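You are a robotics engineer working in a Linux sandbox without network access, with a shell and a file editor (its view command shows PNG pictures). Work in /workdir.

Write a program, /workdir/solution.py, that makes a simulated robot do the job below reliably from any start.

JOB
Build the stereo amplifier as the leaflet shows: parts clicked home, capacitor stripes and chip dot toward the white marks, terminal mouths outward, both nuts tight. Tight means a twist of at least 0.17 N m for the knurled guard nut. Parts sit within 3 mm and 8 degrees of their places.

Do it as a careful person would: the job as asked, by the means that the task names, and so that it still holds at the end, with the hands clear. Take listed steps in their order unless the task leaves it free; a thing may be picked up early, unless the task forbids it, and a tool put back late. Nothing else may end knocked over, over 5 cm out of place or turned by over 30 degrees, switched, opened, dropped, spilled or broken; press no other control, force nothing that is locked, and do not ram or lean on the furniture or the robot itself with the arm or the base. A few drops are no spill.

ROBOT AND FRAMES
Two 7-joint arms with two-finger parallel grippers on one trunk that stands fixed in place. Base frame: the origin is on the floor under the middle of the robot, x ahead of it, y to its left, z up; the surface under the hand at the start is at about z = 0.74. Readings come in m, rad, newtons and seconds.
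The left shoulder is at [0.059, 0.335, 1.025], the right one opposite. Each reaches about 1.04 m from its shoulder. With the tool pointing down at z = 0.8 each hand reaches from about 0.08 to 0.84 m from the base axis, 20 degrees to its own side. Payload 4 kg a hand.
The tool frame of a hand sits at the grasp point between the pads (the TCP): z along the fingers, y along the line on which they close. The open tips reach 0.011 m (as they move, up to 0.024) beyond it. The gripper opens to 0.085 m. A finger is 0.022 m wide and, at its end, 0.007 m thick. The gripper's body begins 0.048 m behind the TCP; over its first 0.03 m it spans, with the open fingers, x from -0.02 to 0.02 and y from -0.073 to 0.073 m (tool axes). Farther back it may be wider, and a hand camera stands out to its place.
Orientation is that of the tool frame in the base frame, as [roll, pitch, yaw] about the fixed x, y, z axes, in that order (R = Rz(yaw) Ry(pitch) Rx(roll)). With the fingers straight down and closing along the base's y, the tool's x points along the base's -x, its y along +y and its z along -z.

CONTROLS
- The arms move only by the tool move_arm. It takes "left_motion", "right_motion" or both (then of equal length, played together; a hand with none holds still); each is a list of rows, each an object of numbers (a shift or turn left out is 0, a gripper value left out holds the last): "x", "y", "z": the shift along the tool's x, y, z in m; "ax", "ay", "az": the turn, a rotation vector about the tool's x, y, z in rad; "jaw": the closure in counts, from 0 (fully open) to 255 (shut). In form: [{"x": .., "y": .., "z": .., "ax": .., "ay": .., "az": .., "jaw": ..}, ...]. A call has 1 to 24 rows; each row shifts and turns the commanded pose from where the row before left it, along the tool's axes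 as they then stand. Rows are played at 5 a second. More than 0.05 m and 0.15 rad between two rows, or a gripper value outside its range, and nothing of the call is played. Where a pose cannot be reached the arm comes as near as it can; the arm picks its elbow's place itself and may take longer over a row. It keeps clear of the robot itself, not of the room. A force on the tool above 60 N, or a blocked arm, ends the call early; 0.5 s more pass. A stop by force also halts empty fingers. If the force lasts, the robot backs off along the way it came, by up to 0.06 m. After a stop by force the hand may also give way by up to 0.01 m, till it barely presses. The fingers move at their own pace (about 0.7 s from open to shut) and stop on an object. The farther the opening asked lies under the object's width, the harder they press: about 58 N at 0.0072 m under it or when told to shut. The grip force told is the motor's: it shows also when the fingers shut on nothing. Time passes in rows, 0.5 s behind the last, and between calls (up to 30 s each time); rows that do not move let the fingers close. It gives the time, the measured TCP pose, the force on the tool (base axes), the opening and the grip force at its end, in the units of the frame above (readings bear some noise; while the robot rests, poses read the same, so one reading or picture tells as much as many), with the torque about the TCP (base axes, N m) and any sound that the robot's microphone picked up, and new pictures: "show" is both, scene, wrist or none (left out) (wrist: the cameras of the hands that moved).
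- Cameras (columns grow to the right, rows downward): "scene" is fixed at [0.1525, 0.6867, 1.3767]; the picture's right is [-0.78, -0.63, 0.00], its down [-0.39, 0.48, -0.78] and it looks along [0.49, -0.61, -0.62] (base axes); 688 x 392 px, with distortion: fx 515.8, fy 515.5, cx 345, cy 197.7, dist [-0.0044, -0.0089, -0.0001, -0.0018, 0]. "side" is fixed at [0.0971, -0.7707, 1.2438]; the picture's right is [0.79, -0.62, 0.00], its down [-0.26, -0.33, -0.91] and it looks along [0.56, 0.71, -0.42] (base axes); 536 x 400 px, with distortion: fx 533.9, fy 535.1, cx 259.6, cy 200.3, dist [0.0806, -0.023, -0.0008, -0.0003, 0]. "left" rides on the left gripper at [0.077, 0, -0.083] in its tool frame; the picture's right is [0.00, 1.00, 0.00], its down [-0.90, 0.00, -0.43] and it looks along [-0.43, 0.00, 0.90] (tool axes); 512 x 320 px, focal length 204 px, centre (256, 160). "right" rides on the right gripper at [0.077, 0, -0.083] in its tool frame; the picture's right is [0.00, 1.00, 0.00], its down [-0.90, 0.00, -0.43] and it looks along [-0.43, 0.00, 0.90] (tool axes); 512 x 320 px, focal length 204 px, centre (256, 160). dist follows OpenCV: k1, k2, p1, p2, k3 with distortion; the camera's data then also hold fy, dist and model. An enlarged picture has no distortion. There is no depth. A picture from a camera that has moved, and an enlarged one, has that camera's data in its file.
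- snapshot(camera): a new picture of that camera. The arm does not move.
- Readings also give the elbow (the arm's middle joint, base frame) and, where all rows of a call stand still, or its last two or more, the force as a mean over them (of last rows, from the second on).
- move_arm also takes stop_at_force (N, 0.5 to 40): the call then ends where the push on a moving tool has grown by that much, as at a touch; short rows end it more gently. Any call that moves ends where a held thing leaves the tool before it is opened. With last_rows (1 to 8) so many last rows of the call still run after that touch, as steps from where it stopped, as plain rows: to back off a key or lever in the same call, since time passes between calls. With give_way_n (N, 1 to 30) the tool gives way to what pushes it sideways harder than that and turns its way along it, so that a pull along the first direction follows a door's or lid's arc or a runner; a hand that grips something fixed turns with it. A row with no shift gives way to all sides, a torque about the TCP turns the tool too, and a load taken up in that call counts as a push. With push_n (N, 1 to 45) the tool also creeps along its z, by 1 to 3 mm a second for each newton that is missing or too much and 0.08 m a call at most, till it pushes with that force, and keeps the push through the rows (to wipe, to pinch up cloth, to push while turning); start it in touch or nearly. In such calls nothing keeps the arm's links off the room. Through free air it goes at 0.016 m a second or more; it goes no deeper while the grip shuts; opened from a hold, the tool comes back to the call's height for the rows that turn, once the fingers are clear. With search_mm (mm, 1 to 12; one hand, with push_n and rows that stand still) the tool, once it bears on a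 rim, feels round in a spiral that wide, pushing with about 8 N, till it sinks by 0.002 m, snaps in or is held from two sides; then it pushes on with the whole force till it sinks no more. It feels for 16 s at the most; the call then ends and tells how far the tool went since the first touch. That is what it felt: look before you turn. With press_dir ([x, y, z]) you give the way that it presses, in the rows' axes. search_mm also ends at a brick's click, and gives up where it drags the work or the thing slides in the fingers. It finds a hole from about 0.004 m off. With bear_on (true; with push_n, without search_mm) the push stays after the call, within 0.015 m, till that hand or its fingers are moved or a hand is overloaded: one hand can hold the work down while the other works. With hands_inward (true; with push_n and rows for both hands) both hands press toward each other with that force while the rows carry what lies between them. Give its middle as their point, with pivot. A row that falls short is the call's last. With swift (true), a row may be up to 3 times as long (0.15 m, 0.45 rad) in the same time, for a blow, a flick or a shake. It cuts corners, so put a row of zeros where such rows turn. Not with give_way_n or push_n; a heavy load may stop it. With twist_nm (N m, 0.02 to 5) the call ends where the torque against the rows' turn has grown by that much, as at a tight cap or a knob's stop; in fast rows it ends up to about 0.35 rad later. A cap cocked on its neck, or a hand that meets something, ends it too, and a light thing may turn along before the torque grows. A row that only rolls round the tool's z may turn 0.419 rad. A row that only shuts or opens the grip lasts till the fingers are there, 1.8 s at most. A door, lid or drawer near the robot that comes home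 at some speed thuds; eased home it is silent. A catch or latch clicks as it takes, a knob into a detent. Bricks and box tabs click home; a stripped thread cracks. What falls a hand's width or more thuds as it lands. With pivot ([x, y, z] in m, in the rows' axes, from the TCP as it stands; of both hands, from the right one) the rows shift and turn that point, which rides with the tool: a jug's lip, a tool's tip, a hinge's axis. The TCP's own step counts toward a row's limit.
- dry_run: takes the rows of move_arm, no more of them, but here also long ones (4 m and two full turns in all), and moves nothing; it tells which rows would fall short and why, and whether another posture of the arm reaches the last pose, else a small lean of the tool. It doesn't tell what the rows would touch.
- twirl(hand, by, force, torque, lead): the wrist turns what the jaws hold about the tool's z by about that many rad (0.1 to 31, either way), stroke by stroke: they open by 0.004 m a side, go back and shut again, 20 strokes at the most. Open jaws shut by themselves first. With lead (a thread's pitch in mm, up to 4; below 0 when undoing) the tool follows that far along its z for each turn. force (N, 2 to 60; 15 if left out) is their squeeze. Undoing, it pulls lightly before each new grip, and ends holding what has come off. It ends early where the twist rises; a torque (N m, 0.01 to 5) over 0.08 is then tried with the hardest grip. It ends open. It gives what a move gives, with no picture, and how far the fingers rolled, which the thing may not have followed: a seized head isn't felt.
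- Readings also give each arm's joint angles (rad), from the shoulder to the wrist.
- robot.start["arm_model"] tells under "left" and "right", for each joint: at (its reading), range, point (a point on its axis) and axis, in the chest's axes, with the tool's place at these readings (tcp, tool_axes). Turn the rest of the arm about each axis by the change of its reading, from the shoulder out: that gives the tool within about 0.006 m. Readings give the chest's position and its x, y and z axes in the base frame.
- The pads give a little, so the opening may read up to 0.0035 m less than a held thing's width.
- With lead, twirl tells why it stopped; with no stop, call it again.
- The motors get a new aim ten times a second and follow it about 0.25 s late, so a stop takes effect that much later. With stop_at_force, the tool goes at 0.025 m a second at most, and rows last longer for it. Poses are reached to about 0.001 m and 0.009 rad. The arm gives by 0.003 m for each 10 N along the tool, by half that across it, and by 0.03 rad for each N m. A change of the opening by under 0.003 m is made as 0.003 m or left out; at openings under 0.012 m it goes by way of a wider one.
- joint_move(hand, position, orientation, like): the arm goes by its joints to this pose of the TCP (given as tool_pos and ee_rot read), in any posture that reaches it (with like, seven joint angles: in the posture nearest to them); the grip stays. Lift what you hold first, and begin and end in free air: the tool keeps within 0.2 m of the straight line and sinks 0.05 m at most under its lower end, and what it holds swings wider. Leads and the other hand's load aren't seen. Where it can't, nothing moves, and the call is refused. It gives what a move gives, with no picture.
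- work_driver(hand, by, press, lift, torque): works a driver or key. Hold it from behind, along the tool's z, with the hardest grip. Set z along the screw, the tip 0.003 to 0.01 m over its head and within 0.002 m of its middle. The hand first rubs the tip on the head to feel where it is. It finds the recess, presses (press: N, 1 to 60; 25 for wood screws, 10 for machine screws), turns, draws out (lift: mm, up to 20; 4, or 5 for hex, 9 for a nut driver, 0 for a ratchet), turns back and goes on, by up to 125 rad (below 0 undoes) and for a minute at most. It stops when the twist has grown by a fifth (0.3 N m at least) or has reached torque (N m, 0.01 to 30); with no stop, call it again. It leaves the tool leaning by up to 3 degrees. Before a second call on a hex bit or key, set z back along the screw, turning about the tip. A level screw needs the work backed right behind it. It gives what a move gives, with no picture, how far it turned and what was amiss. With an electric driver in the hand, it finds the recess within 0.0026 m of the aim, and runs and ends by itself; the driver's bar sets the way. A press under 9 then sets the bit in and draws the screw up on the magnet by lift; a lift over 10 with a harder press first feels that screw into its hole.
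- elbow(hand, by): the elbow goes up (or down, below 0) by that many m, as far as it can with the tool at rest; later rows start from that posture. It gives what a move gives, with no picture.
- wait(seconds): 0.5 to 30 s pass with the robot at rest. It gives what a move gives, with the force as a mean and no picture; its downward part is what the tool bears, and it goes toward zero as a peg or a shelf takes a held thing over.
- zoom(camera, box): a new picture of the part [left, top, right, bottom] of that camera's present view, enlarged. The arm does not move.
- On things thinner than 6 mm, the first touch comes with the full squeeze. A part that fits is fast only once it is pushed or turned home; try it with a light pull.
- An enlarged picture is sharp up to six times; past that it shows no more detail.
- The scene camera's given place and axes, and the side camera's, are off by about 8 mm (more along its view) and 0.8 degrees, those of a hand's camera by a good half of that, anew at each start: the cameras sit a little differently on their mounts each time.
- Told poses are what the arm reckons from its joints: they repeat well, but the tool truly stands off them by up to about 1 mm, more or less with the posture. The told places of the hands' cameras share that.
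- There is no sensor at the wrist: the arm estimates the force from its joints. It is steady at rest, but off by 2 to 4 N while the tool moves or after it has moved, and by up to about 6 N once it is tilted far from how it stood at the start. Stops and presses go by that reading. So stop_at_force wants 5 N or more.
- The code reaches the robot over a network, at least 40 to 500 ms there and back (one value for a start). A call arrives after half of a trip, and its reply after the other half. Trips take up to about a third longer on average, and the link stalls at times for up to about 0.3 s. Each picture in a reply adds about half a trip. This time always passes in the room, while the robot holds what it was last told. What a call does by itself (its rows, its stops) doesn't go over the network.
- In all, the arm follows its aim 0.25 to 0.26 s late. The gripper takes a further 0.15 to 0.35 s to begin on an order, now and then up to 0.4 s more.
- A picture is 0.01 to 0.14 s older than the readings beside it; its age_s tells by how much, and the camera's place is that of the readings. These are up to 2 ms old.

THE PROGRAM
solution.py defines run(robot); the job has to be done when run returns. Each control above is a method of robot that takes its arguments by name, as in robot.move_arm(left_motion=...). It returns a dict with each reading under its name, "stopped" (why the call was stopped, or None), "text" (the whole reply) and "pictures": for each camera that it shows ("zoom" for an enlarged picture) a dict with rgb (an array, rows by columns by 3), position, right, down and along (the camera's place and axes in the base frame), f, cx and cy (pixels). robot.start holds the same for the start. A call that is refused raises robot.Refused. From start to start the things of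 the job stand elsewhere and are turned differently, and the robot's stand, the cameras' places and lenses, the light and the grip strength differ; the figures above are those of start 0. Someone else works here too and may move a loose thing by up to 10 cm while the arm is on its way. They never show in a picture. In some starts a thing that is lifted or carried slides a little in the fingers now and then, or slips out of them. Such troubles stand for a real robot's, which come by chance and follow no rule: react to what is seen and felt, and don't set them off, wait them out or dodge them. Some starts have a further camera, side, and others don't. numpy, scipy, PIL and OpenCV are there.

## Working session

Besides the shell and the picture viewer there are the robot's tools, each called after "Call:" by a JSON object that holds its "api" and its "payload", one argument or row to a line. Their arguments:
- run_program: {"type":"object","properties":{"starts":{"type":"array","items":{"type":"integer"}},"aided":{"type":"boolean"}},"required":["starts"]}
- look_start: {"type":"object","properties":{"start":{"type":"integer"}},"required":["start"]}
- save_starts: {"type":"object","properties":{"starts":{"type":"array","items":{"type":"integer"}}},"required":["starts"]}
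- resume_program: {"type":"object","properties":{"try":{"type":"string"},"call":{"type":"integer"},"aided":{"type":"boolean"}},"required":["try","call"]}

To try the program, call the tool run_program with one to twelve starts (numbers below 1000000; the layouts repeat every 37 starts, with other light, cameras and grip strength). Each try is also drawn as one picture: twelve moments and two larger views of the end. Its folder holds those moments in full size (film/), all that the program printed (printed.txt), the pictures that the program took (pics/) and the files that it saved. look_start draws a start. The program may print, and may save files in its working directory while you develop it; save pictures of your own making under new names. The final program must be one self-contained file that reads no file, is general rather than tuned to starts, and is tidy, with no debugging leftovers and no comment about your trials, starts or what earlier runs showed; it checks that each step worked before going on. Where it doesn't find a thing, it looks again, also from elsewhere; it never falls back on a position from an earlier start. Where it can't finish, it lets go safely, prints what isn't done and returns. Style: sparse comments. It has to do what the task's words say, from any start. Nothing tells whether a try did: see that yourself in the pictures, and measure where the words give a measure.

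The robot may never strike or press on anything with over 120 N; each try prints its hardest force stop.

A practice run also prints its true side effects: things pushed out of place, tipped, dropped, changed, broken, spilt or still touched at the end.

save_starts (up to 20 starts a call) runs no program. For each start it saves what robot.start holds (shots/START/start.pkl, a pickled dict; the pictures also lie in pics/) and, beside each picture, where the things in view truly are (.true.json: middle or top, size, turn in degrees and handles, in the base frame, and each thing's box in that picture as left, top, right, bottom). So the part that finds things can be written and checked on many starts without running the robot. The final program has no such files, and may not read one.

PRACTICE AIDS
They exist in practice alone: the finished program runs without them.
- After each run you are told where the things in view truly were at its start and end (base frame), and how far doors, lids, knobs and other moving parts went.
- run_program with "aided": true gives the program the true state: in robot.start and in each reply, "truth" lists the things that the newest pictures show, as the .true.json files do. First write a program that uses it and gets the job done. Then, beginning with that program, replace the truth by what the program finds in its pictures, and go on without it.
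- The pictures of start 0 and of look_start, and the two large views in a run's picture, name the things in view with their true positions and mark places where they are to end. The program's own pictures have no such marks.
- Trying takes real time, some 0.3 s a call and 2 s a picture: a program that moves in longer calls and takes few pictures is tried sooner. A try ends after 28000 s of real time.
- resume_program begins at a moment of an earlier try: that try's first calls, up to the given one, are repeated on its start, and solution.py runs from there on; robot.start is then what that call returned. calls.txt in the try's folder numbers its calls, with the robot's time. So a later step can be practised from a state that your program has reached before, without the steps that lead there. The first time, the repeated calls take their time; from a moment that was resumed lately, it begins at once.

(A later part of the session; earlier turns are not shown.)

```bash
cd /workdir; ls; wc -l src/*.py; ls dev
```

```text
dev
pics
runs
shots
solution.py
src
start0
   204 src/a_geometry.py
   289 src/b_shapes.py
   186 src/c_fit.py
   107 src/d_bench.py
   328 src/e_arm.py
   146 src/f_survey.py
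   156 src/g_recognise.py
   318 src/h_workshop.py
   153 src/i_grasps.py
   401 src/j_assembly.py
  2288 total
S.py
ba0.py
board_p.pkl
build.py
common.py
ds.py
dv.py
ed.py
evalplan.py
evalrec.py
evalsv.py
fitboard.py
fithand.py
fitparts.py
hold.py
kindtmp.py
lg.sh
lib0.py
lint.py
mkposes.py
mock.py
mont.py
parts.py
poses.pkl
q.py
q2.py
rl.py
show.py
stats.py
sv.py
t_data.py
t_exp.py
t_jm.py
t_log.py
t_res.py
t_survey.py
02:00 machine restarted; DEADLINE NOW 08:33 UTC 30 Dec
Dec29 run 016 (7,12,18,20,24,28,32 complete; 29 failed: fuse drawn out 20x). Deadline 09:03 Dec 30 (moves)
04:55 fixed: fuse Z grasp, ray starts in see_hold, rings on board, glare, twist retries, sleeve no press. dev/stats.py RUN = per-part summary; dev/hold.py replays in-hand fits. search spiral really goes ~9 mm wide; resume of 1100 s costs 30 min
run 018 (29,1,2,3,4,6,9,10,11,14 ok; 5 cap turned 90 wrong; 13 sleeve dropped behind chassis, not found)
```

```bash
cd /workdir; cat src/a_geometry.py src/b_shapes.py
```

```text
"""Builds the stereo amplifier of the leaflet with two arms and their hand cameras."""
import contextlib
import functools
import itertools
import re
from collections import namedtuple

import cv2
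import numpy as np
from scipy.optimize import least_squares
from scipy.spatial.transform import Rotation

MM = 1e-3
DEG = np.pi / 180
EX, EY, EZ = np.eye(3)
HANDS = ("left", "right")


# ---------------------------------------------------------------- geometry

def unit(v):
    return v / np.maximum(np.linalg.norm(v, axis=-1, keepdims=True), 1e-12)


def turn(vector):
    return cv2.Rodrigues(np.asarray(vector, float))[0]


def turn_vector(R):
    return Rotation.from_matrix(R).as_rotvec()


def turn_onto(a, b):
    """The shortest turn that takes direction a to direction b."""
    axis = np.cross(a, b)
    if np.linalg.norm(axis) < 1e-9:
        axis = np.cross(a, EX if abs(a[0]) < 0.9 else EY)
    return turn(unit(axis) * angle(a, b))


def angle(a, b):
    return float(np.arccos(np.clip(np.dot(unit(a), unit(b)), -1, 1)))


def frame(R=np.eye(3), p=(0, 0, 0)):
    T = np.zeros(np.broadcast_shapes(np.shape(R)[:-2], np.shape(p)[:-1]) + (4, 4))
    T[..., :3, :3], T[..., :3, 3], T[..., 3, 3] = R, p, 1
    return T


def inverse(T):
    return frame(T[:3, :3].T, -T[:3, :3].T @ T[:3, 3])


def apply(T, points):
    """The points under a pose, or under each of a stack of poses."""
    return np.asarray(points) @ np.swapaxes(T[..., :3, :3], -1, -2) + (T[:3, 3] if T.ndim == 2 else T[:, None, :3, 3])


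def shifted(T, shift):
    return frame(T[..., :3, :3], T[..., :3, 3] + shift)


def lifted(T, height):
    return shifted(T, EZ * height)


def nudged(T, step):
    """T after a shift step[:3] and a turn step[3:] in its own axes."""
    return T @ frame(turn(step[3:]), step[:3])


def gap(A, B):
    """The step that takes A to B, as nudged() wants it."""
    D = inverse(A) @ B
    return np.r_[D[:3, 3], turn_vector(D[:3, :3])]


def spin(yaw):
    return turn(EZ * yaw)


def heading(azimuth, zenith=np.pi / 2):
    return np.array([np.cos(azimuth) * np.sin(zenith), np.sin(azimuth) * np.sin(zenith), np.cos(zenith)])


def directions(count):
    k = np.arange(count) + 0.5
    return heading(k * np.pi * (1 + 5 ** 0.5), np.arccos(1 - 2 * k / count)).T


HERE = np.eye(4)
NOTHING = np.zeros((0, 3))
DOWN = np.diag([-1.0, 1.0, -1.0])


def oblong(width, depth, x=0.0, y=0.0):
    return np.array([[1, -1], [1, 1], [-1, 1], [-1, -1]]) * [width / 2, depth / 2] + [x, y]


def circle(radius, x=0.0, y=0.0, corners=24):
    a = (np.arange(corners) + 0.5) * 2 * np.pi / corners
    return np.c_[np.cos(a), np.sin(a)] * radius * 2 / (1 + np.cos(np.pi / corners)) + [x, y]


def inside(outline, points):
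    """Which of the plane points lie in a convex outline."""
    side = np.roll(outline, -1, 0) - outline
    d = points[:, None] - outline
    cross = side[:, 0] * d[..., 1] - side[:, 1] * d[..., 0]
    return (cross >= 0).all(1) | (cross <= 0).all(1)


class Shape:
    """Convex solids with flat marks on them; built in mm, kept in m."""

    def __init__(self):
        self.solids, self.faces, self.marks, self.lines, self.corners = [], [], [], [], []

    def prism(self, outline, z0, z1, paint, top=None, taper=None, traced="bst"):
        """traced names the edges to look for in pictures: bottom, sides, top."""
        n = len(outline)
        low = np.c_[outline, np.full(n, z0)] * MM
        high = np.c_[outline if taper is None else taper, np.full(n, z1)] * MM
        normals = unit(np.cross(np.roll(low, -1, 0) - low, high - low))
        for i in range(n):
            j = (i + 1) % n
            self.faces.append((np.array([low[i], low[j], high[j], high[i]]), normals[i], paint))
            if "b" in traced:
                self.lines.append((low[i], low[j], normals[i], -EZ, False))
            if "t" in traced:
                self.lines.append((high[i], high[j], normals[i], EZ, False))
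            if "s" in traced:
                self.lines.append((low[j], high[j], normals[i], normals[j], n > 8))
        self.faces += [(low, -EZ, paint), (high, EZ, top or paint)]
        keep = slice(None, None, 2 if n > 12 else 1)
        offsets = np.r_[(normals * low).sum(1)[keep], -z0 * MM, z1 * MM]
        self.solids.append((np.vstack([normals[keep], -EZ, EZ]), offsets - (n > 12) * 0.04 * np.ptp(low[:, 0])))
        self.corners.append(np.vstack([low, high]))
        return self

    def mark(self, outline, axis, level, paint, facing=1, traced=True):
        """A patch in the plane where coordinate `axis` equals level."""
        points = np.insert(np.asarray(outline, float), axis, level, axis=1) * MM
        normal = np.eye(3)[axis] * facing
        self.marks.append((np.delete(points, axis, 1), axis, level * MM, normal, paint))
        if traced:
            self.lines += [(a, b, normal, normal, False) for a, b in zip(points, np.roll(points, -1, 0))]
        return self

    def finish(self, spacing=1.2):
        rows = []
        for a, b, n1, n2, smooth in self.lines:
            count = max(1, int(np.linalg.norm(b - a) / (spacing * MM)))
            rows += [np.r_[a + (b - a) * (k + 0.5) / count, unit(b - a), n1, n2, smooth] for k in range(count)]
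        rows = np.array(rows).reshape(-1, 13)
        self.edge, self.tangent, self.side1, self.side2 = np.split(rows[:, :12], 4, axis=1)
        self.smooth, self.printed = rows[:, 12] > 0, (self.side1 == self.side2).all(1)
        self.hull = np.vstack(self.corners)
        self.low, self.high = self.hull.min(0), self.hull.max(0)
        self.middle = (self.low + self.high) / 2
        self.radius = np.linalg.norm(self.hull - self.middle, axis=1).max()
        return self

    def skin(self):
        """Points all over the surface, away from its edges, with their normals and paints."""
        rows = []
        for corners, normal, paint in self.faces:
            axes = np.array([unit(corners[1] - corners[0]), np.cross(normal, unit(corners[1] - corners[0]))])
            flat = (corners - corners.mean(0)) @ axes.T
            counts = np.maximum((np.ptp(flat, axis=0) - 2.6 * MM) // (3 * MM), 0)
            grid = np.stack(np.meshgrid(*(np.arange(-n, n + 1) * 1.5 * MM for n in counts)), -1).reshape(-1, 2)
            points = corners.mean(0) + grid[inside(flat * (1 - 1.3 * MM / np.abs(flat).max(0)).clip(0.1), grid)] @ axes
            paints = np.full(len(points), paint, object)
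            for outline, axis, level, facing, mark_paint in self.marks:
                if facing @ normal > 0.6:
                    on, middle = np.abs(points[:, axis] - level) < 3 * MM, outline.mean(0)
                    for grow, new in ((1.2 * MM, None), (-0.6 * MM, mark_paint)):
                        rim = middle + (outline - middle) * (1 + grow / np.abs(outline - middle).max(0))
                        paints[on & inside(rim, np.delete(points, axis, 1))] = new
            rows += [(point, normal, paint) for point, paint in zip(points, paints) if paint]
        return tuple(np.array(column) for column in zip(*rows))

    def hides(self, points, eye, margin=-0.1 * MM):
        """Which points the solids hide from the eye; both in the shape's frame."""
        hidden = np.zeros(len(points), bool)
        for normals, offsets in self.solids:
            start = points @ normals.T - offsets - margin
            rate = (eye - points) @ normals.T
            cut = -start / np.where(np.abs(rate) < 1e-12, 1e-12, rate)
            enter = np.where(rate < 0, cut, 0).max(1)
            leave = np.where(rate >= 0, cut, 1).min(1)
            hidden |= enter < leave
        return hidden

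    def visible_edges(self, eye):
        """Indices of the edge points seen from the eye, and which of them are outline."""
        ray = unit(eye - self.edge)
        a, b = (ray * self.side1).sum(1), (ray * self.side2).sum(1)
        outline = (a > 0) != (b > 0)
        index = np.flatnonzero(outline | ((np.minimum(a, b) > 0.08) & ~self.smooth))
        index = index[~self.hides(self.edge[index], eye)]
        return index, outline[index]


# ---------------------------------------------------------------- the hand

SHUT, WIDE = 0.0, 0.085
FINGER = 11 * MM
CAMERA = frame(np.array([[0, -0.9028, -0.43], [1, 0, 0], [0, -0.43, 0.9028]]), [0.077, 0, -0.083])


def tip_depth(opening):
    """How far the finger tips reach beyond the TCP."""
    return np.sqrt(0.05715 ** 2 - (opening / 2 - 0.006) ** 2) - 0.03285


def hand_boxes(opening):
    """Low and high corners of boxes round the hand's half on the +y side; the pad comes first."""
    t, h = tip_depth(opening) / MM, opening / 2 / MM
    boxes = np.array([
        (-11, h, t - 38, 11, h + 7.2, t), (-8, h + 7, t - 38, 8, h + 13, t - 7),
        (-19.5, h - 2, t - 52, 19.5, h + 19, t - 37), (-14, h + 10, t - 62, 14, h + 31, t - 42),
        (-20, -1, -95, 20, max(62, h + 31), t - 60), (-38, -1, -160, 38, 43, -88),
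        (-45, -1, -330, 45, 45, -150), (70, -1, -114, 108, 17, -76), (38, -1, -125, 80, 8, -92),
        (-60, -1, -122, -38, 18, -80), (38, -1, -185, 88, 47, -142)]) * MM
    return boxes[:, :3], boxes[:, 3:]


@functools.lru_cache(None)
def hand_points(millimetres):
    """Points along the fingers' edges, and over the rest of the hand, at that opening."""
    clouds = []
    for k, (low, high) in enumerate(zip(*hand_boxes(millimetres * MM))):
        spacing = (3.2 if k < 2 else 15 if high[2] > -0.14 else 22) * MM
        axes = [np.linspace(a, b, int((b - a) / spacing) + 2) for a, b in zip(low, high)]
        grid = np.stack(np.meshgrid(*axes), -1).reshape(-1, 3)
        faces = ((grid == low) | (grid == high)).sum(1)
        grid = grid[(faces > (k < 2)) & (grid[:, 1] > 0)]
        clouds.append(np.vstack([grid, grid * [1, -1, 1]]))
    return np.vstack(clouds[:2]), np.vstack(clouds[2:])


def hand_screen(opening):
    """What of the hand can get before its own camera."""
    shape = Shape()
    for low, high in list(zip(*hand_boxes(opening)))[:5]:
        (x, y, _), (width, depth, _) = (low + high) / 2 / MM, (high - low) / MM
        for side in (1, -1):
            shape.prism(oblong(width, depth, x, side * y), low[2] / MM, high[2] / MM, "black", traced="")
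    return shape


def pad_shape(opening):
    """The pads' light front faces and far edges, on which a hand camera is calibrated."""
    shape, t, h = Shape(), tip_depth(opening) / MM, opening / 2 / MM
    for side in (1, -1):
        shape.mark(oblong(5.05, 34, side * (h + 4.0), t - 20.2), 0, 11, "grey")
        shape.lines.append((*np.array([[-11, side * h, t - 5], [-11, side * h, t - 36]]) * MM, EX, EX, False))
    shape.corners.append(np.zeros((1, 3)))
    return shape.finish(1.0)


# ---------------------------------------------------------------- the kit, in mm from the middle of the board's face

BOARD_SIZE = 150, 216
TABLE, MAT = -28 * MM, -20 * MM
POSTS, POST_TOP = ((48, 97), (48, -97)), 59
PINS, PIN_TOP = ((48, 22), (48, -22)), 26
SHAFTS, SHAFT_TOP = ((-50, 75), (-50, 25), (-50, -31)), 17
SOCKETS = (
    (48, 61, 28.1, 28.1, 5.8), (48, -61, 28.1, 28.1, 5.8), (48, 0, 21.2, 25.1, 5.8),
    (0, 43, 22.1, 22.1, 5.8), (0, -41, 22.1, 22.1, 5.8), (0, 1, 20.7, 24.0, 5.8),
    (0, -89.4, 25.5, 19.7, 5.8), (-50, -89.4, 25.5, 19.7, 5.8), (0, 85, 10.5, 24.1, 10))


def board_shape():
    shape = Shape().prism(oblong(*BOARD_SIZE), -1.6, 0, "blue", traced="t")
    for x, y, width, depth, height in SOCKETS:
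        shape.prism(oblong(width, depth, x, y), 0, height, "black")
    for x, y in ((31, 61), (31, -61), (34.5, 0)):
        shape.mark(oblong(4.6, 12.5, x, y), 2, 0.3, "white")
    for k in range(17):
        shape.mark(oblong(2.2, 3.4, -30.2, 85.1 - 8.52 * k), 2, 0.6, "white")
    for (x, y), ring in zip(SHAFTS, (12.8, 12.8, 16.85)):
        shape.mark(circle(ring + 0.4, x, y), 2, 0.1, "white").mark(circle(ring - 0.4, x, y), 2, 0.1, "blue")
        shape.prism(oblong(12.7, 11.7, x, y), 0, 5.6, "silver", traced="t")
        shape.prism(circle(3, x, y, 12), 5.6, SHAFT_TOP, "silver", traced="s")
    for spots, radius, top in ((POSTS, 2.2, POST_TOP), (PINS, 1.5, PIN_TOP)):
        for x, y in spots:
            shape.prism(circle(radius, x, y, 12), 0, top, "silver", traced="s")
    return shape.finish(1.5)


BOARD = board_shape()
BOARD_RIM = Shape().prism(oblong(*BOARD_SIZE), -1.6, 0, "blue", traced="t").finish(2.5)


def blocks(*outlines_and_tops):
    shape = Shape()
    for outline, top in outlines_and_tops:
        shape.prism(outline, MAT / MM, top, "grey", traced="")
    return shape.finish()


CHASSIS = blocks((oblong(160, 318, 0, 46), -9), (circle(37.5, 0, 163), 26), (circle(6, 0, 163, 8), 30),
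                 (oblong(16, 10, -18, 104), 3), (oblong(22, 20, -15, 119), 12))
HOLDERS = blocks((oblong(56, 11, 135, 106), -8), (oblong(56, 11, 135, -14), -8), (oblong(12, 27, 35, 381), -8),
                 *((circle(2.2, 114, y, 8), -7) for y in (-170, -230, -290)), (circle(5, 163, 403, 8), -19.5))


def leaflet_shape():
    """A wedge from the leaflet's foot to the wall, traced on the sheet's rim."""
    shape = Shape().prism(oblong(180, 421, 90), 0, 258, "white", taper=oblong(30, 421, 165), traced="")
    rim, normal, _ = shape.faces[2]
    shape.lines += [(a, b, normal, normal, False) for a, b in zip(rim, np.roll(rim, -1, 0))]
    return shape.finish(6)


LEAFLET = leaflet_shape()
MAT_SHAPE = Shape().prism(oblong(270, 738, 40, 46), TABLE / MM, MAT / MM, "mat").finish(4)
WALL, SHELF = 0.375, 0.56


def capacitor_shape():
    shape = Shape().prism(oblong(22.75, 22.75), 0, 3.4, "plain").prism(circle(10.4), 3.4, 7.9, None, traced="")
    shape.prism(circle(11), 7.9, 33.4, "dark", "glossy", traced="st").mark(circle(8.85), 2, 33.8, "glossy")
    for normal in (heading(151.5 * DEG), heading(208.5 * DEG)):
        shape.lines.append(((11.1 * normal + 8 * EZ) * MM, (11.1 * normal + 33 * EZ) * MM, normal, normal, False))
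    shape.mark(oblong(10.5, 25.8, 0, 20.8), 0, -10.5, "pale", -1, traced=False)
    shape.mark(oblong(6, 9, -7, 21.3), 0, 9, "glossy", traced=False)
    return shape.mark(oblong(12, 9, 3, 21.3), 1, -9.5, "rough", -1, traced=False).finish()


def chip_shape():
    shape = Shape().prism(oblong(15.55, 19.6), 0, 12.15, "plain")
    for side in (1, -1):
        shape.mark(oblong(14, 7, 0, 4.5), 1, side * 10, "rough", side, traced=False)
    return shape.mark(oblong(8.4, 16.2, 2.15), 2, 12.45, "glossy").mark(circle(2.05, -5.2, 0, 12), 2, 12.45, None).finish()


def terminal_shape():
    shape = Shape().prism(oblong(19.6, 13.65), 0, 17.6, "plain")
    for x in (-5, 5):
        shape.mark(oblong(6, 6.5, x, 11.1), 1, -7.15, "glossy", -1).mark(circle(2.55, x, 1.4, 12), 2, 18.07, None)
    return shape.finish()


def fuse_shape():
    shape = Shape().prism(oblong(4.8, 18.6), 6.3, 18.45, "plain", "glossy")
    for y in (-4.6, 4.6):
        shape.prism(oblong(0.8, 5, 0, y), 0, 6.3, None, traced="bs")
    return shape.finish()


def sink_shape():
    shape = Shape().prism(oblong(29.6, 54), 0, 4.2, "glossy")
    for k in range(8):
        shape.prism(oblong(29.6, 1.35, 0, (k - 3.5) * 4.38), 4.2, 22.1, "glossy", traced="st")
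    for y in (-22.1, 22.1):
        shape.mark(circle(2.25, 0, y, 12), 2, 4.2, None)
    return shape.finish(2)


def plate_shape():
    shape = Shape().prism(oblong(46, 218), 0, 5, "glossy")
    for y, radius in ((-97, 2.8), (97, 2.8), (-32, 5), (-16, 5), (0, 5), (16, 5), (32, 5)):
        shape.mark(circle(radius, 0, y, 12), 2, 5, None)
    return shape.finish(2)


def lettered_box(width, depth, height, letters):
    shape = Shape().prism(oblong(width, depth), 0, height, "plain", "glossy")
    return shape.mark(oblong(*letters), 2, height, "rough", traced=False).finish()


def bored(shape, radius, bottom, top=None):
    shape.mark(circle(radius, corners=12), 2, bottom, None, -1)
    return (shape if top is None else shape.mark(circle(radius, corners=12), 2, top, None)).finish()


def sleeve_shape():
    return bored(Shape().prism(circle(6.5), 0, 41.3, "plain"), 2.8, 0, 41.3)


def nut_shape():
    shape = Shape().prism(circle(6.15), 0, 4.05, "glossy", traced="bs").prism(circle(10.75), 4.05, 12.5, "glossy")
    return bored(shape, 2.85, 0, 12.5)


def knob_shape(radius):
    shape = Shape().prism(circle(radius), 0, 15.45, "glossy")
    return bored(shape.prism(circle(radius), 15.45, 16.65, None, "plain", circle(radius - 0.95), "t"), 3, 0)


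# Two faces of a block on which the pads can close along an axis; the pads stay above the floor.
Side = namedtuple("Side", "axis section bottom top floor", defaults=[-np.inf])


def box_sides(width, depth, bottom, top):
    return [Side(axis, (width, depth), bottom, top) for axis in range(3)]


def barrel_side(diameter, bottom, top, axis=0, floor=-np.inf):
    return Side(axis, np.roll([diameter, 3], axis), bottom, top, floor)


class Kind:
    """A kind of part.

    It looks alike every 1/folds of a turn about its z; round ones have 0 folds. It may be put down with one of the ups
    pointing up. Its place begins at the height of the rim. The hand that puts it there may lean by so many degrees, need
    not go the last short mm, and pushes with so many newtons; 0 is for parts that don't click. Till it is home it may
    tip by wobble degrees.
    """

    def __init__(self, name, shape, folds, tint, places, sides, ups=None, reversible=False, lean=60, short=0, rim=5.8, push=25,
                 wobble=6):
        self.name, self.shape, self.folds, self.tint, self.reversible = name, shape, folds, np.array(tint), reversible
        self.places = [frame(p=np.array(place) * MM) for place in places]
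        self.sides, self.ups = sides, FACES if ups is None else ups
        self.lean, self.short, self.rim, self.push, self.wobble = lean * DEG, short * MM, rim * MM, push, wobble * DEG

    def off_tint(self, tints):
        """How far tints are from the part's own, which glare washes out."""
        depth = np.clip(tints @ self.tint / (self.tint @ self.tint), 0.55, 1.2)
        return np.linalg.norm(tints - depth[..., None] * self.tint, axis=-1)

    def twins(self):
        """The moves that leave the part looking the same."""
        folds, middle = self.folds or 24, self.shape.middle
        turns = [spin(2 * np.pi * k / folds) @ flip for flip in (np.eye(3), DOWN)[:1 + self.reversible] for k in range(folds)]
        return np.array([frame(R, middle - R @ middle) for R in turns])

    def turns(self, ups, step):
        """The orientations in which one of the directions of the part points up."""
        kept, turns = [], []
        for up in ups:
            if not kept or (self.twins[:, :3, :3] @ up @ np.transpose(kept)).max() < np.cos(0.7 * step):
                kept.append(up)
                span = 2 * np.pi if abs(up[2]) < 0.999 else 2 * np.pi / self.folds if self.folds else 0
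                turns += [spin(yaw) @ turn_onto(up, EZ) for yaw in np.linspace(0, span, int(span / step) + 1, endpoint=False)]
        return turns

    def rests(self):
        return self.turns(FACES, 2.4 * MM / self.shape.radius)

    def tilts(self):
        return self.turns(directions(130), max(3.6 * MM / self.shape.radius, 0.19))

    def twin_near(self, pose, other):
        """The same pose of the part, told so that it differs least from the other."""
        poses = pose @ self.twins
        pose = poses[(poses[:, :3, :3] * other[:3, :3]).sum((1, 2)).argmax()]
        if not self.folds:
            D = pose[:3, :3].T @ other[:3, :3]
            pose = pose @ frame(spin(np.arctan2(D[1, 0] - D[0, 1], D[0, 0] + D[1, 1])))
        return pose

    def alike(self, A, B, shift, tilt):
        if np.linalg.norm(apply(A, self.shape.middle) - apply(B, self.shape.middle)) > shift:
            return False
        return (self.twin_near(A, B)[:3, :3] * B[:3, :3]).sum() > 1 + 2 * np.cos(tilt)


NEUTRAL = 0, -0.06
UPRIGHT, SIDES = [EZ], [EX, EY, -EX, -EY]
FACES = [*UPRIGHT, *SIDES, -EZ]
RELAY = Kind("relay", lettered_box(15.15, 18.65, 15.1, (9, 15)), 2, (-0.5, 0.28), [(0, 1, 2)], box_sides(15.5, 19, 0, 15.5))
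FUSE = Kind("fuse", fuse_shape(), 2, (1.26, -0.1), [(0, 85, 0.75)], box_sides(5, 19, 6.3, 18.5)[:2]
            + [Side(2, (1.5, 14), 0, 18.5)], [EX], short=4, rim=10, push=11, wobble=20)
CHIP = Kind("chip", chip_shape(), 1, NEUTRAL, [(48, 0, 2.6)], box_sides(16, 20, 0, 12.3))
TERMINAL = Kind("terminal", terminal_shape(), 1, (-0.62, -0.51), [(0, -89.4, 2), (-50, -89.4, 2)], box_sides(20, 14, 0, 18))
CHOKE = Kind("choke", lettered_box(16.65, 16.65, 13.5, (6, 6)), 4, NEUTRAL, [(0, 43, 2), (0, -41, 2)], box_sides(17, 17, 0, 14)[1:])
CAPACITOR = Kind("capacitor", capacitor_shape(), 1, NEUTRAL, [(48, 61, 2), (48, -61, 2)],
                 [barrel_side(22, 8, 33.4, axis, floor=4.5) for axis in (0, 1)] + [Side(2, (16, 16), 0, 33.8)], UPRIGHT + SIDES)
SINK = Kind("heat sink", sink_shape(), 2, (0.48, -0.94), [(48, 0, 15)], [Side(0, (30, 32), 0, 22), Side(1, (30, 32), 5, 22, 5.5)],
            [EZ, EX], lean=30, rim=PIN_TOP, push=0)
SLEEVE = Kind("sleeve", sleeve_shape(), 0, NEUTRAL, [(x, y, 0) for x, y in POSTS],
              [barrel_side(13, 0, 41.3), Side(2, (10, 10), 0, 41.3)], [EZ, EY], reversible=True, lean=40, rim=POST_TOP, push=0)
PLATE = Kind("guard plate", plate_shape(), 2, (0.7, -0.9), [(48, 0, 42)], [Side(0, (46, 150), 0, 5)], [],
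             lean=30, rim=POST_TOP, push=0)
NUT = Kind("nut", nut_shape(), 0, (0.2, -0.84), [(x, y, 46.8) for x, y in POSTS], [barrel_side(21.6, 4, 12.5)], [EZ, EY],
           lean=0, rim=POST_TOP, push=0)
VOLUME = Kind("volume knob", knob_shape(14.45), 0, NEUTRAL, [(*SHAFTS[2], 6.5)], [barrel_side(28.8, 0, 15.5)], [EZ, EY],
              lean=20, rim=SHAFT_TOP)
TONE = Kind("tone knob", knob_shape(10.5), 0, NEUTRAL, [(x, y, 6.5) for x, y in SHAFTS[:2]], [barrel_side(20.6, 0, 15.5)],
            [EZ, EY], lean=20, rim=SHAFT_TOP)
KIT = RELAY, FUSE, CHIP, TERMINAL, CHOKE, CAPACITOR, SINK, SLEEVE, PLATE, NUT, VOLUME, TONE
```

```bash
cd /workdir; cat src/c_fit.py src/d_bench.py
```

```text
# ---------------------------------------------------------------- pictures and edge fits

class View:
    """A picture of a hand camera, with the place that the camera was told to have."""

    def __init__(self, picture, hand=None, opening=None):
        self.rgb = np.asarray(picture["rgb"])
        self.f = float(picture["f"])
        self.centre = np.array([picture["cx"], picture["cy"]]) - 0.5
        self.size = np.array(self.rgb.shape[1::-1])
        axes = np.stack([picture["right"], picture["down"], picture["along"]], 1)
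        self.told = frame(Rotation.from_matrix(axes).as_matrix(), picture["position"])
        self.pose = self.told
        self.hand, self.opening = hand, opening
        self.screens = []

    @property
    def pixels(self):
        return np.stack(np.meshgrid(*map(np.arange, self.size)), -1)

    def slopes(self):
        """The picture's slopes to the right and downward, in units of the faintest edge that counts."""
        image = cv2.GaussianBlur(self.rgb.astype(np.float32), (0, 0), 0.9)
        gx, gy = (cv2.Sobel(image, -1, dx, 1 - dx, scale=1 / 8) for dx in (1, 0))
        grain = np.median(np.sqrt((gx * gx + gy * gy).sum(2)))
        faint = float(max(1.3 * grain, 0.011 * np.percentile(image, 75), 0.25))
        return gx / faint, gy / faint

    def ridges(self):
        """The strength of the picture's edges along their crests, and the direction across them."""
        gx, gy = self.slopes
        xx, yy, xy = (cv2.GaussianBlur((a * b).sum(2), (0, 0), 0.8) for a, b in ((gx, gx), (gy, gy), (gx, gy)))
        direction, size = 0.5 * np.arctan2(2 * xy, xx - yy), np.hypot(2 * xy, xx - yy)
        pixels, step = self.pixels, np.stack([np.cos(direction), np.sin(direction)], -1)
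        crest = size >= np.maximum(sample(size, pixels + step), sample(size, pixels - step))
        return crest * size / (size + 1.2), direction

    def bold(self):
        """Near 1 where the picture has a bold edge, as at print."""
        light = cv2.GaussianBlur(self.rgb.astype(np.float32).mean(2), (0, 0), 0.9)
        slope = np.hypot(*(cv2.Sobel(light, -1, dx, 1 - dx, scale=1 / 8) for dx in (1, 0)))
        ratio = (slope / np.maximum(0.07 * cv2.GaussianBlur(light, (0, 0), 4), 5 * np.median(slope) + 0.1)) ** 3
        return ratio / (1 + ratio)

    def correct(self, move):
        self.pose, self.screens = move @ self.pose, [(shape, move @ pose) for shape, pose in self.screens]

    def project(self, points):
        local = (np.asarray(points) - self.pose[:3, 3]) @ self.pose[:3, :3]
        return self.centre + self.f * local[..., :2] / np.maximum(local[..., 2:], 1e-3)

    def onto_level(self, pixels, z):
        pixels = np.asarray(pixels, float)
        rays = np.concatenate([(pixels - self.centre) / self.f, np.ones_like(pixels[..., :1])], -1) @ self.pose[:3, :3].T
        return self.pose[:3, 3] + rays * (z - self.pose[2, 3]) / np.minimum(rays[..., 2:], -1e-3)

    def scale(self, point):
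        """Pixels per metre at a point."""
        return self.f / max((point - self.pose[:3, 3]) @ self.pose[:3, 2], 1e-3)

    def shows(self, points, border=3, screens=()):
        """Which points lie in the picture with no known thing before them."""
        pixels = self.project(points)
        seen = ((pixels > border) & (pixels < self.size - 1 - border)).all(-1)
        for shape, pose in [*self.screens, *screens]:
            back = inverse(pose)
            seen[seen] = ~shape.hides(apply(back, points[seen]), apply(back, self.pose[:3, 3]), 0.3 * MM)
        return seen

    def silhouette(self, shape, pose=HERE, grow=0):
        mask = np.zeros(self.size[::-1], np.uint8)
        for corners in shape.corners:
            local = apply(inverse(self.pose) @ pose, corners)
            near = local[:, 2] < 0.02
            a, b = (local[pick].reshape(-1, 3) for pick in np.meshgrid(np.flatnonzero(near), np.flatnonzero(~near)))
            local = np.vstack([local[~near], a + (b - a) * (0.02 - a[:, 2:]) / (b[:, 2:] - a[:, 2:])])
            if len(local):
                pixels = self.centre + self.f * local[:, :2] / local[:, 2:]
                cv2.fillConvexPoly(mask, cv2.convexHull(np.rint(np.clip(pixels, -3e4, 3e4)).astype(np.int32)), 1)
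        return cv2.dilate(mask, disc(grow)) > 0


def disc(radius):
    return cv2.getStructuringElement(cv2.MORPH_ELLIPSE, (2 * int(radius) + 1,) * 2)


def sample(image, pixels):
    pixels = np.asarray(pixels, np.float32)
    return cv2.remap(image, pixels[..., 0], pixels[..., 1], cv2.INTER_LINEAR, borderMode=cv2.BORDER_REPLICATE)


class Edges:
    """The visible edge points of a shape in a view, each matched to an edge in the picture."""

    def __init__(self, view, shape, pose, reach, screens=()):
        index, outline = shape.visible_edges(apply(inverse(pose), view.pose[:3, 3]))
        seen = view.shows(apply(pose, shape.edge[index]), screens=screens)
        self.view, self.index, self.outline = view, index[seen], outline[seen]
        self.points = shape.edge[self.index]
        self.normals = self.found = np.zeros((0, 2))
        self.strength = self.scale = np.zeros(0)
        if len(self.points):
            self.match(pose, shape.tangent[self.index], reach)

    def match(self, pose, tangents, reach):
        view = self.view
        world = apply(pose, self.points)
        pixels = view.project(world)
        along = unit(view.project(apply(pose, self.points + tangents * 1e-4)) - pixels)
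        self.normals = along @ np.array([[0.0, 1.0], [-1.0, 0.0]])
        self.scale = view.f / np.maximum((world - view.pose[:3, 3]) @ view.pose[:3, 2], 1e-2)
        span = max(2.0, reach * np.median(self.scale))
        steps = np.arange(-np.ceil(span) - 1, np.ceil(span) + 2)
        at = pixels[:, None] + steps[:, None] * self.normals[:, None]
        gx, gy = (sum(sample(image, at + k * along[:, None]) for k in (-2, 0, 2)) / 3 for image in view.slopes)
        nx, ny = self.normals[:, 0, None, None], self.normals[:, 1, None, None]
        across = np.linalg.norm(gx * nx + gy * ny, axis=2)
        clean = np.maximum(across - np.linalg.norm(gy * nx - gx * ny, axis=2), 0)[:, 1:-1]
        before, here, after = across[:, :-2], across[:, 1:-1], across[:, 2:]
        strength = np.where((here >= before) & (here > after), clean ** 2 / (clean ** 2 + 1), 0)
        best = (strength * (35 + clean) * np.exp(-(steps[1:-1] / span) ** 2)).argmax(1)
        pick = np.arange(len(best)), best
        bend = np.minimum(before[pick] - 2 * here[pick] + after[pick], -1e-6)
        offset = steps[1:-1][best] + np.clip(0.5 * (before[pick] - after[pick]) / bend, -0.5, 0.5)
        self.found = pixels + offset[:, None] * self.normals
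        self.strength = strength[pick]

    def misses(self, pose):
        """How far each matched edge lies from the shape's, in m at the shape."""
        pixels = self.view.project(apply(pose, self.points))
        return ((self.found - pixels) * self.normals).sum(1) / self.scale

    def rates(self, pose):
        """How the edges move in the picture with a step of the shape."""
        relative = inverse(self.view.pose) @ pose
        local = apply(relative, self.points)
        way = np.c_[self.normals, -(self.normals * local[:, :2]).sum(1) / np.maximum(local[:, 2], 1e-2)]
        own = way @ relative[:3, :3]
        return np.c_[own, np.cross(self.points, own)]

    def weights(self, misses, tolerance):
        tolerance = np.maximum(tolerance, 0.6 / self.scale)
        return self.strength / (1 + (misses / tolerance) ** 2) ** 2 / (0.2 * MM) ** 2

    def support(self, pose, tolerance=0.35 * MM):
        tolerance = np.maximum(tolerance, 1.2 / self.scale)
        return self.strength * np.exp(-0.5 * (self.misses(pose) / tolerance) ** 2)


def stiffness(shift, tilt):
    return np.diag(1 / np.r_[np.broadcast_to(shift, 3), np.broadcast_to(tilt, 3)] ** 2)


Fit = namedtuple("Fit", "pose support matches")


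def fit(views, shape, pose, reaches=(2, 1.2, 0.8, 0.5), prior=None, screens=(), slack=1e-6):
    """Moves the shape till its edges lie on those of the views.

    prior is (pose, stiffness); slack is about how far each camera may stand off its told place.
    """
    offsets = np.zeros((len(views), 3))
    for reach in reaches:
        matches = [Edges(view, shape, shifted(pose, offset), reach * MM, screens) for view, offset in zip(views, offsets)]
        for tolerance in (0.8, 0.5, 0.35):
            H, g = np.eye(6 + offsets.size) / slack ** 2, np.r_[np.zeros(6), -offsets.ravel() / slack ** 2]
            H[:6, :6] = stiffness(2 * MM, 0.15)
            if prior is not None:
                H[:6, :6] += prior[1]
                g[:6] += prior[1] @ gap(pose, prior[0])
            for k, (edges, offset) in enumerate(zip(matches, offsets)):
                J, misses = edges.rates(shifted(pose, offset)), edges.misses(shifted(pose, offset))
                J, own = np.c_[J, J[:, :3] @ pose[:3, :3].T], np.r_[:6, 6 + 3 * k:9 + 3 * k]
                w = edges.weights(misses, reach * MM * tolerance)
                H[np.ix_(own, own)] += J.T @ (J * w[:, None])
                g[own] += J.T @ (w * misses)
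            step = np.linalg.solve(H, g)
            pose, offsets = nudged(pose, step[:6]), offsets + step[6:].reshape(-1, 3)
    matches = [(edges, shifted(pose, offset)) for edges, offset in zip(matches, offsets)]
    support = np.concatenate([edges.support(seen) for edges, seen in matches])
    return Fit(pose, float(support.sum() / max(len(support), 20)), matches)


# ---------------------------------------------------------------- what stands on the bench

class Relief:
    """The heights of things on a grid of 1 mm, to keep the hands clear of them."""
    CORNER, SIZE = np.array([-0.48, -0.85]), np.array([900, 1750])

    def __init__(self, heights=None):
        self.heights = np.full(self.SIZE, TABLE, np.float32) if heights is None else heights.copy()
        self.grown = {}

    def cells(self, points):
        return np.clip(np.rint((points[..., :2] - self.CORNER) / MM), 0, self.SIZE - 1).astype(np.int32)

    def cover(self, points):
        outline = cv2.convexHull(self.cells(points)[:, ::-1].copy())
        x, y, width, depth = cv2.boundingRect(outline)
        mask = cv2.fillConvexPoly(np.zeros((depth, width), np.uint8), outline - [x, y], 1) > 0
        patch = self.heights[y:y + depth, x:x + width]
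        patch[mask] = np.maximum(patch[mask], points[:, 2].max())
        self.grown = {}

    def add(self, shape, pose=HERE):
        for corners in shape.corners:
            self.cover(apply(pose, corners))
        return self

    def height(self, points, margin=0):
        """The highest thing within margin (mm) of each point."""
        if margin not in self.grown:
            self.grown[margin] = cv2.dilate(self.heights, disc(margin) if margin < 5 else np.ones((2 * margin + 1,) * 2))
        cells = self.cells(points)
        return self.grown[margin][cells[..., 0], cells[..., 1]]

    def room(self, points, margin):
        return (points[..., 2] - self.height(points, margin)).min(-1, initial=1)

    def admits(self, R, spots, opening):
        """At which of the spots the hand may stand, so turned, with its fingers close to things."""
        fingers, body = (points @ R.T for points in hand_points(round(opening / MM)))
        free = np.ones(len(spots), bool)
        for points, margin, room in ((fingers[np.argsort(fingers[:, 2])[:8]], 1, 1.1), (fingers, 1, 1.1), (body, 9, 4)):
            if free.any():
                points = points[points[:, 2] + spots[free, 2].min() < self.highest(spots[0], points) + room * MM]
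                free[free] = self.room(spots[free, None] + points, margin) > room * MM
        return free

    def highest(self, spot, points):
        (x0, y0), (x1, y1) = self.cells(spot + np.array([points.min(0) - 0.06, points.max(0) + 0.06]))
        return self.heights[x0:x1 + 1:2, y0:y1 + 1:2].max()

    def passes(self, poses, opening, load=NOTHING):
        """Whether the hand and its load keep well away from things."""
        fingers, body = hand_points(round(opening / MM))
        return self.room(apply(poses, np.vstack([fingers[::3], body, load])), 14) > 12 * MM

    def lets_see(self, point, eyes):
        rays = point + (eyes[:, None] - point) * np.linspace(0.05, 1, 40)[:, None]
        return self.room(rays, 3) > -1 * MM


def bare_bench(leaflet):
    relief = Relief().add(MAT_SHAPE).add(HOLDERS)
    for x in np.arange(0, 180, 0.7):
        z = min(x / 150, 1) * 258 + 5
        relief.cover(apply(leaflet, np.array([[x - 2, -215, z], [x - 2, 215, z]]) * MM))
    relief.cover(np.array([[x, y, 1.0] for x in (WALL, 1) for y in (-1, 1)]))
    return relief


def grounded(kind, pose):
    """A measured pose, made level where it nearly is, and by how much it then floats over the table or the mat."""
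    up = max(FACES, key=lambda face: face @ pose[2, :3])
    if not kind.folds and abs(pose[2, 2]) < 0.5:
        up = unit(pose[2, :3] * [1, 1, 0])
    if angle(up, pose[2, :3]) < 3.5 * DEG:
        R = turn_onto(pose[:3, :3] @ up, EZ) @ pose[:3, :3]
        pose = frame(R, apply(pose, kind.shape.middle) - R @ kind.shape.middle)
    lowest = apply(pose, kind.shape.hull)[:, 2].min()
    float_by = min((lowest - level - 0.15 * MM for level in (TABLE, MAT)), key=abs)
    return pose, float_by * (abs(float_by) < 3.5 * MM)


class Thing:
    """Something on the bench. kind and pose are None till it is recognised; place is set once it is built in."""

    def __init__(self, spot, outline=None, doubt=0.0):
        self.spot, self.outline, self.doubt = spot, outline, doubt
        self.kind = self.pose = self.place = None
        self.error = 0.0

    def see(self, kind, pose):
        self.kind, (self.pose, self.error) = kind, grounded(kind, pose)
        self.spot = apply(self.pose, kind.shape.middle)
        return self

    @property
    def true_pose(self):
        """The pose without the error that the arm makes in the height of the bench."""
        return shifted(self.pose, -EZ * self.error)

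    def add_to(self, relief):
        if self.kind:
            relief.add(self.kind.shape, self.true_pose)
        else:
            relief.cover(np.c_[self.outline, np.full(len(self.outline), self.spot[2] + 0.04)])
```

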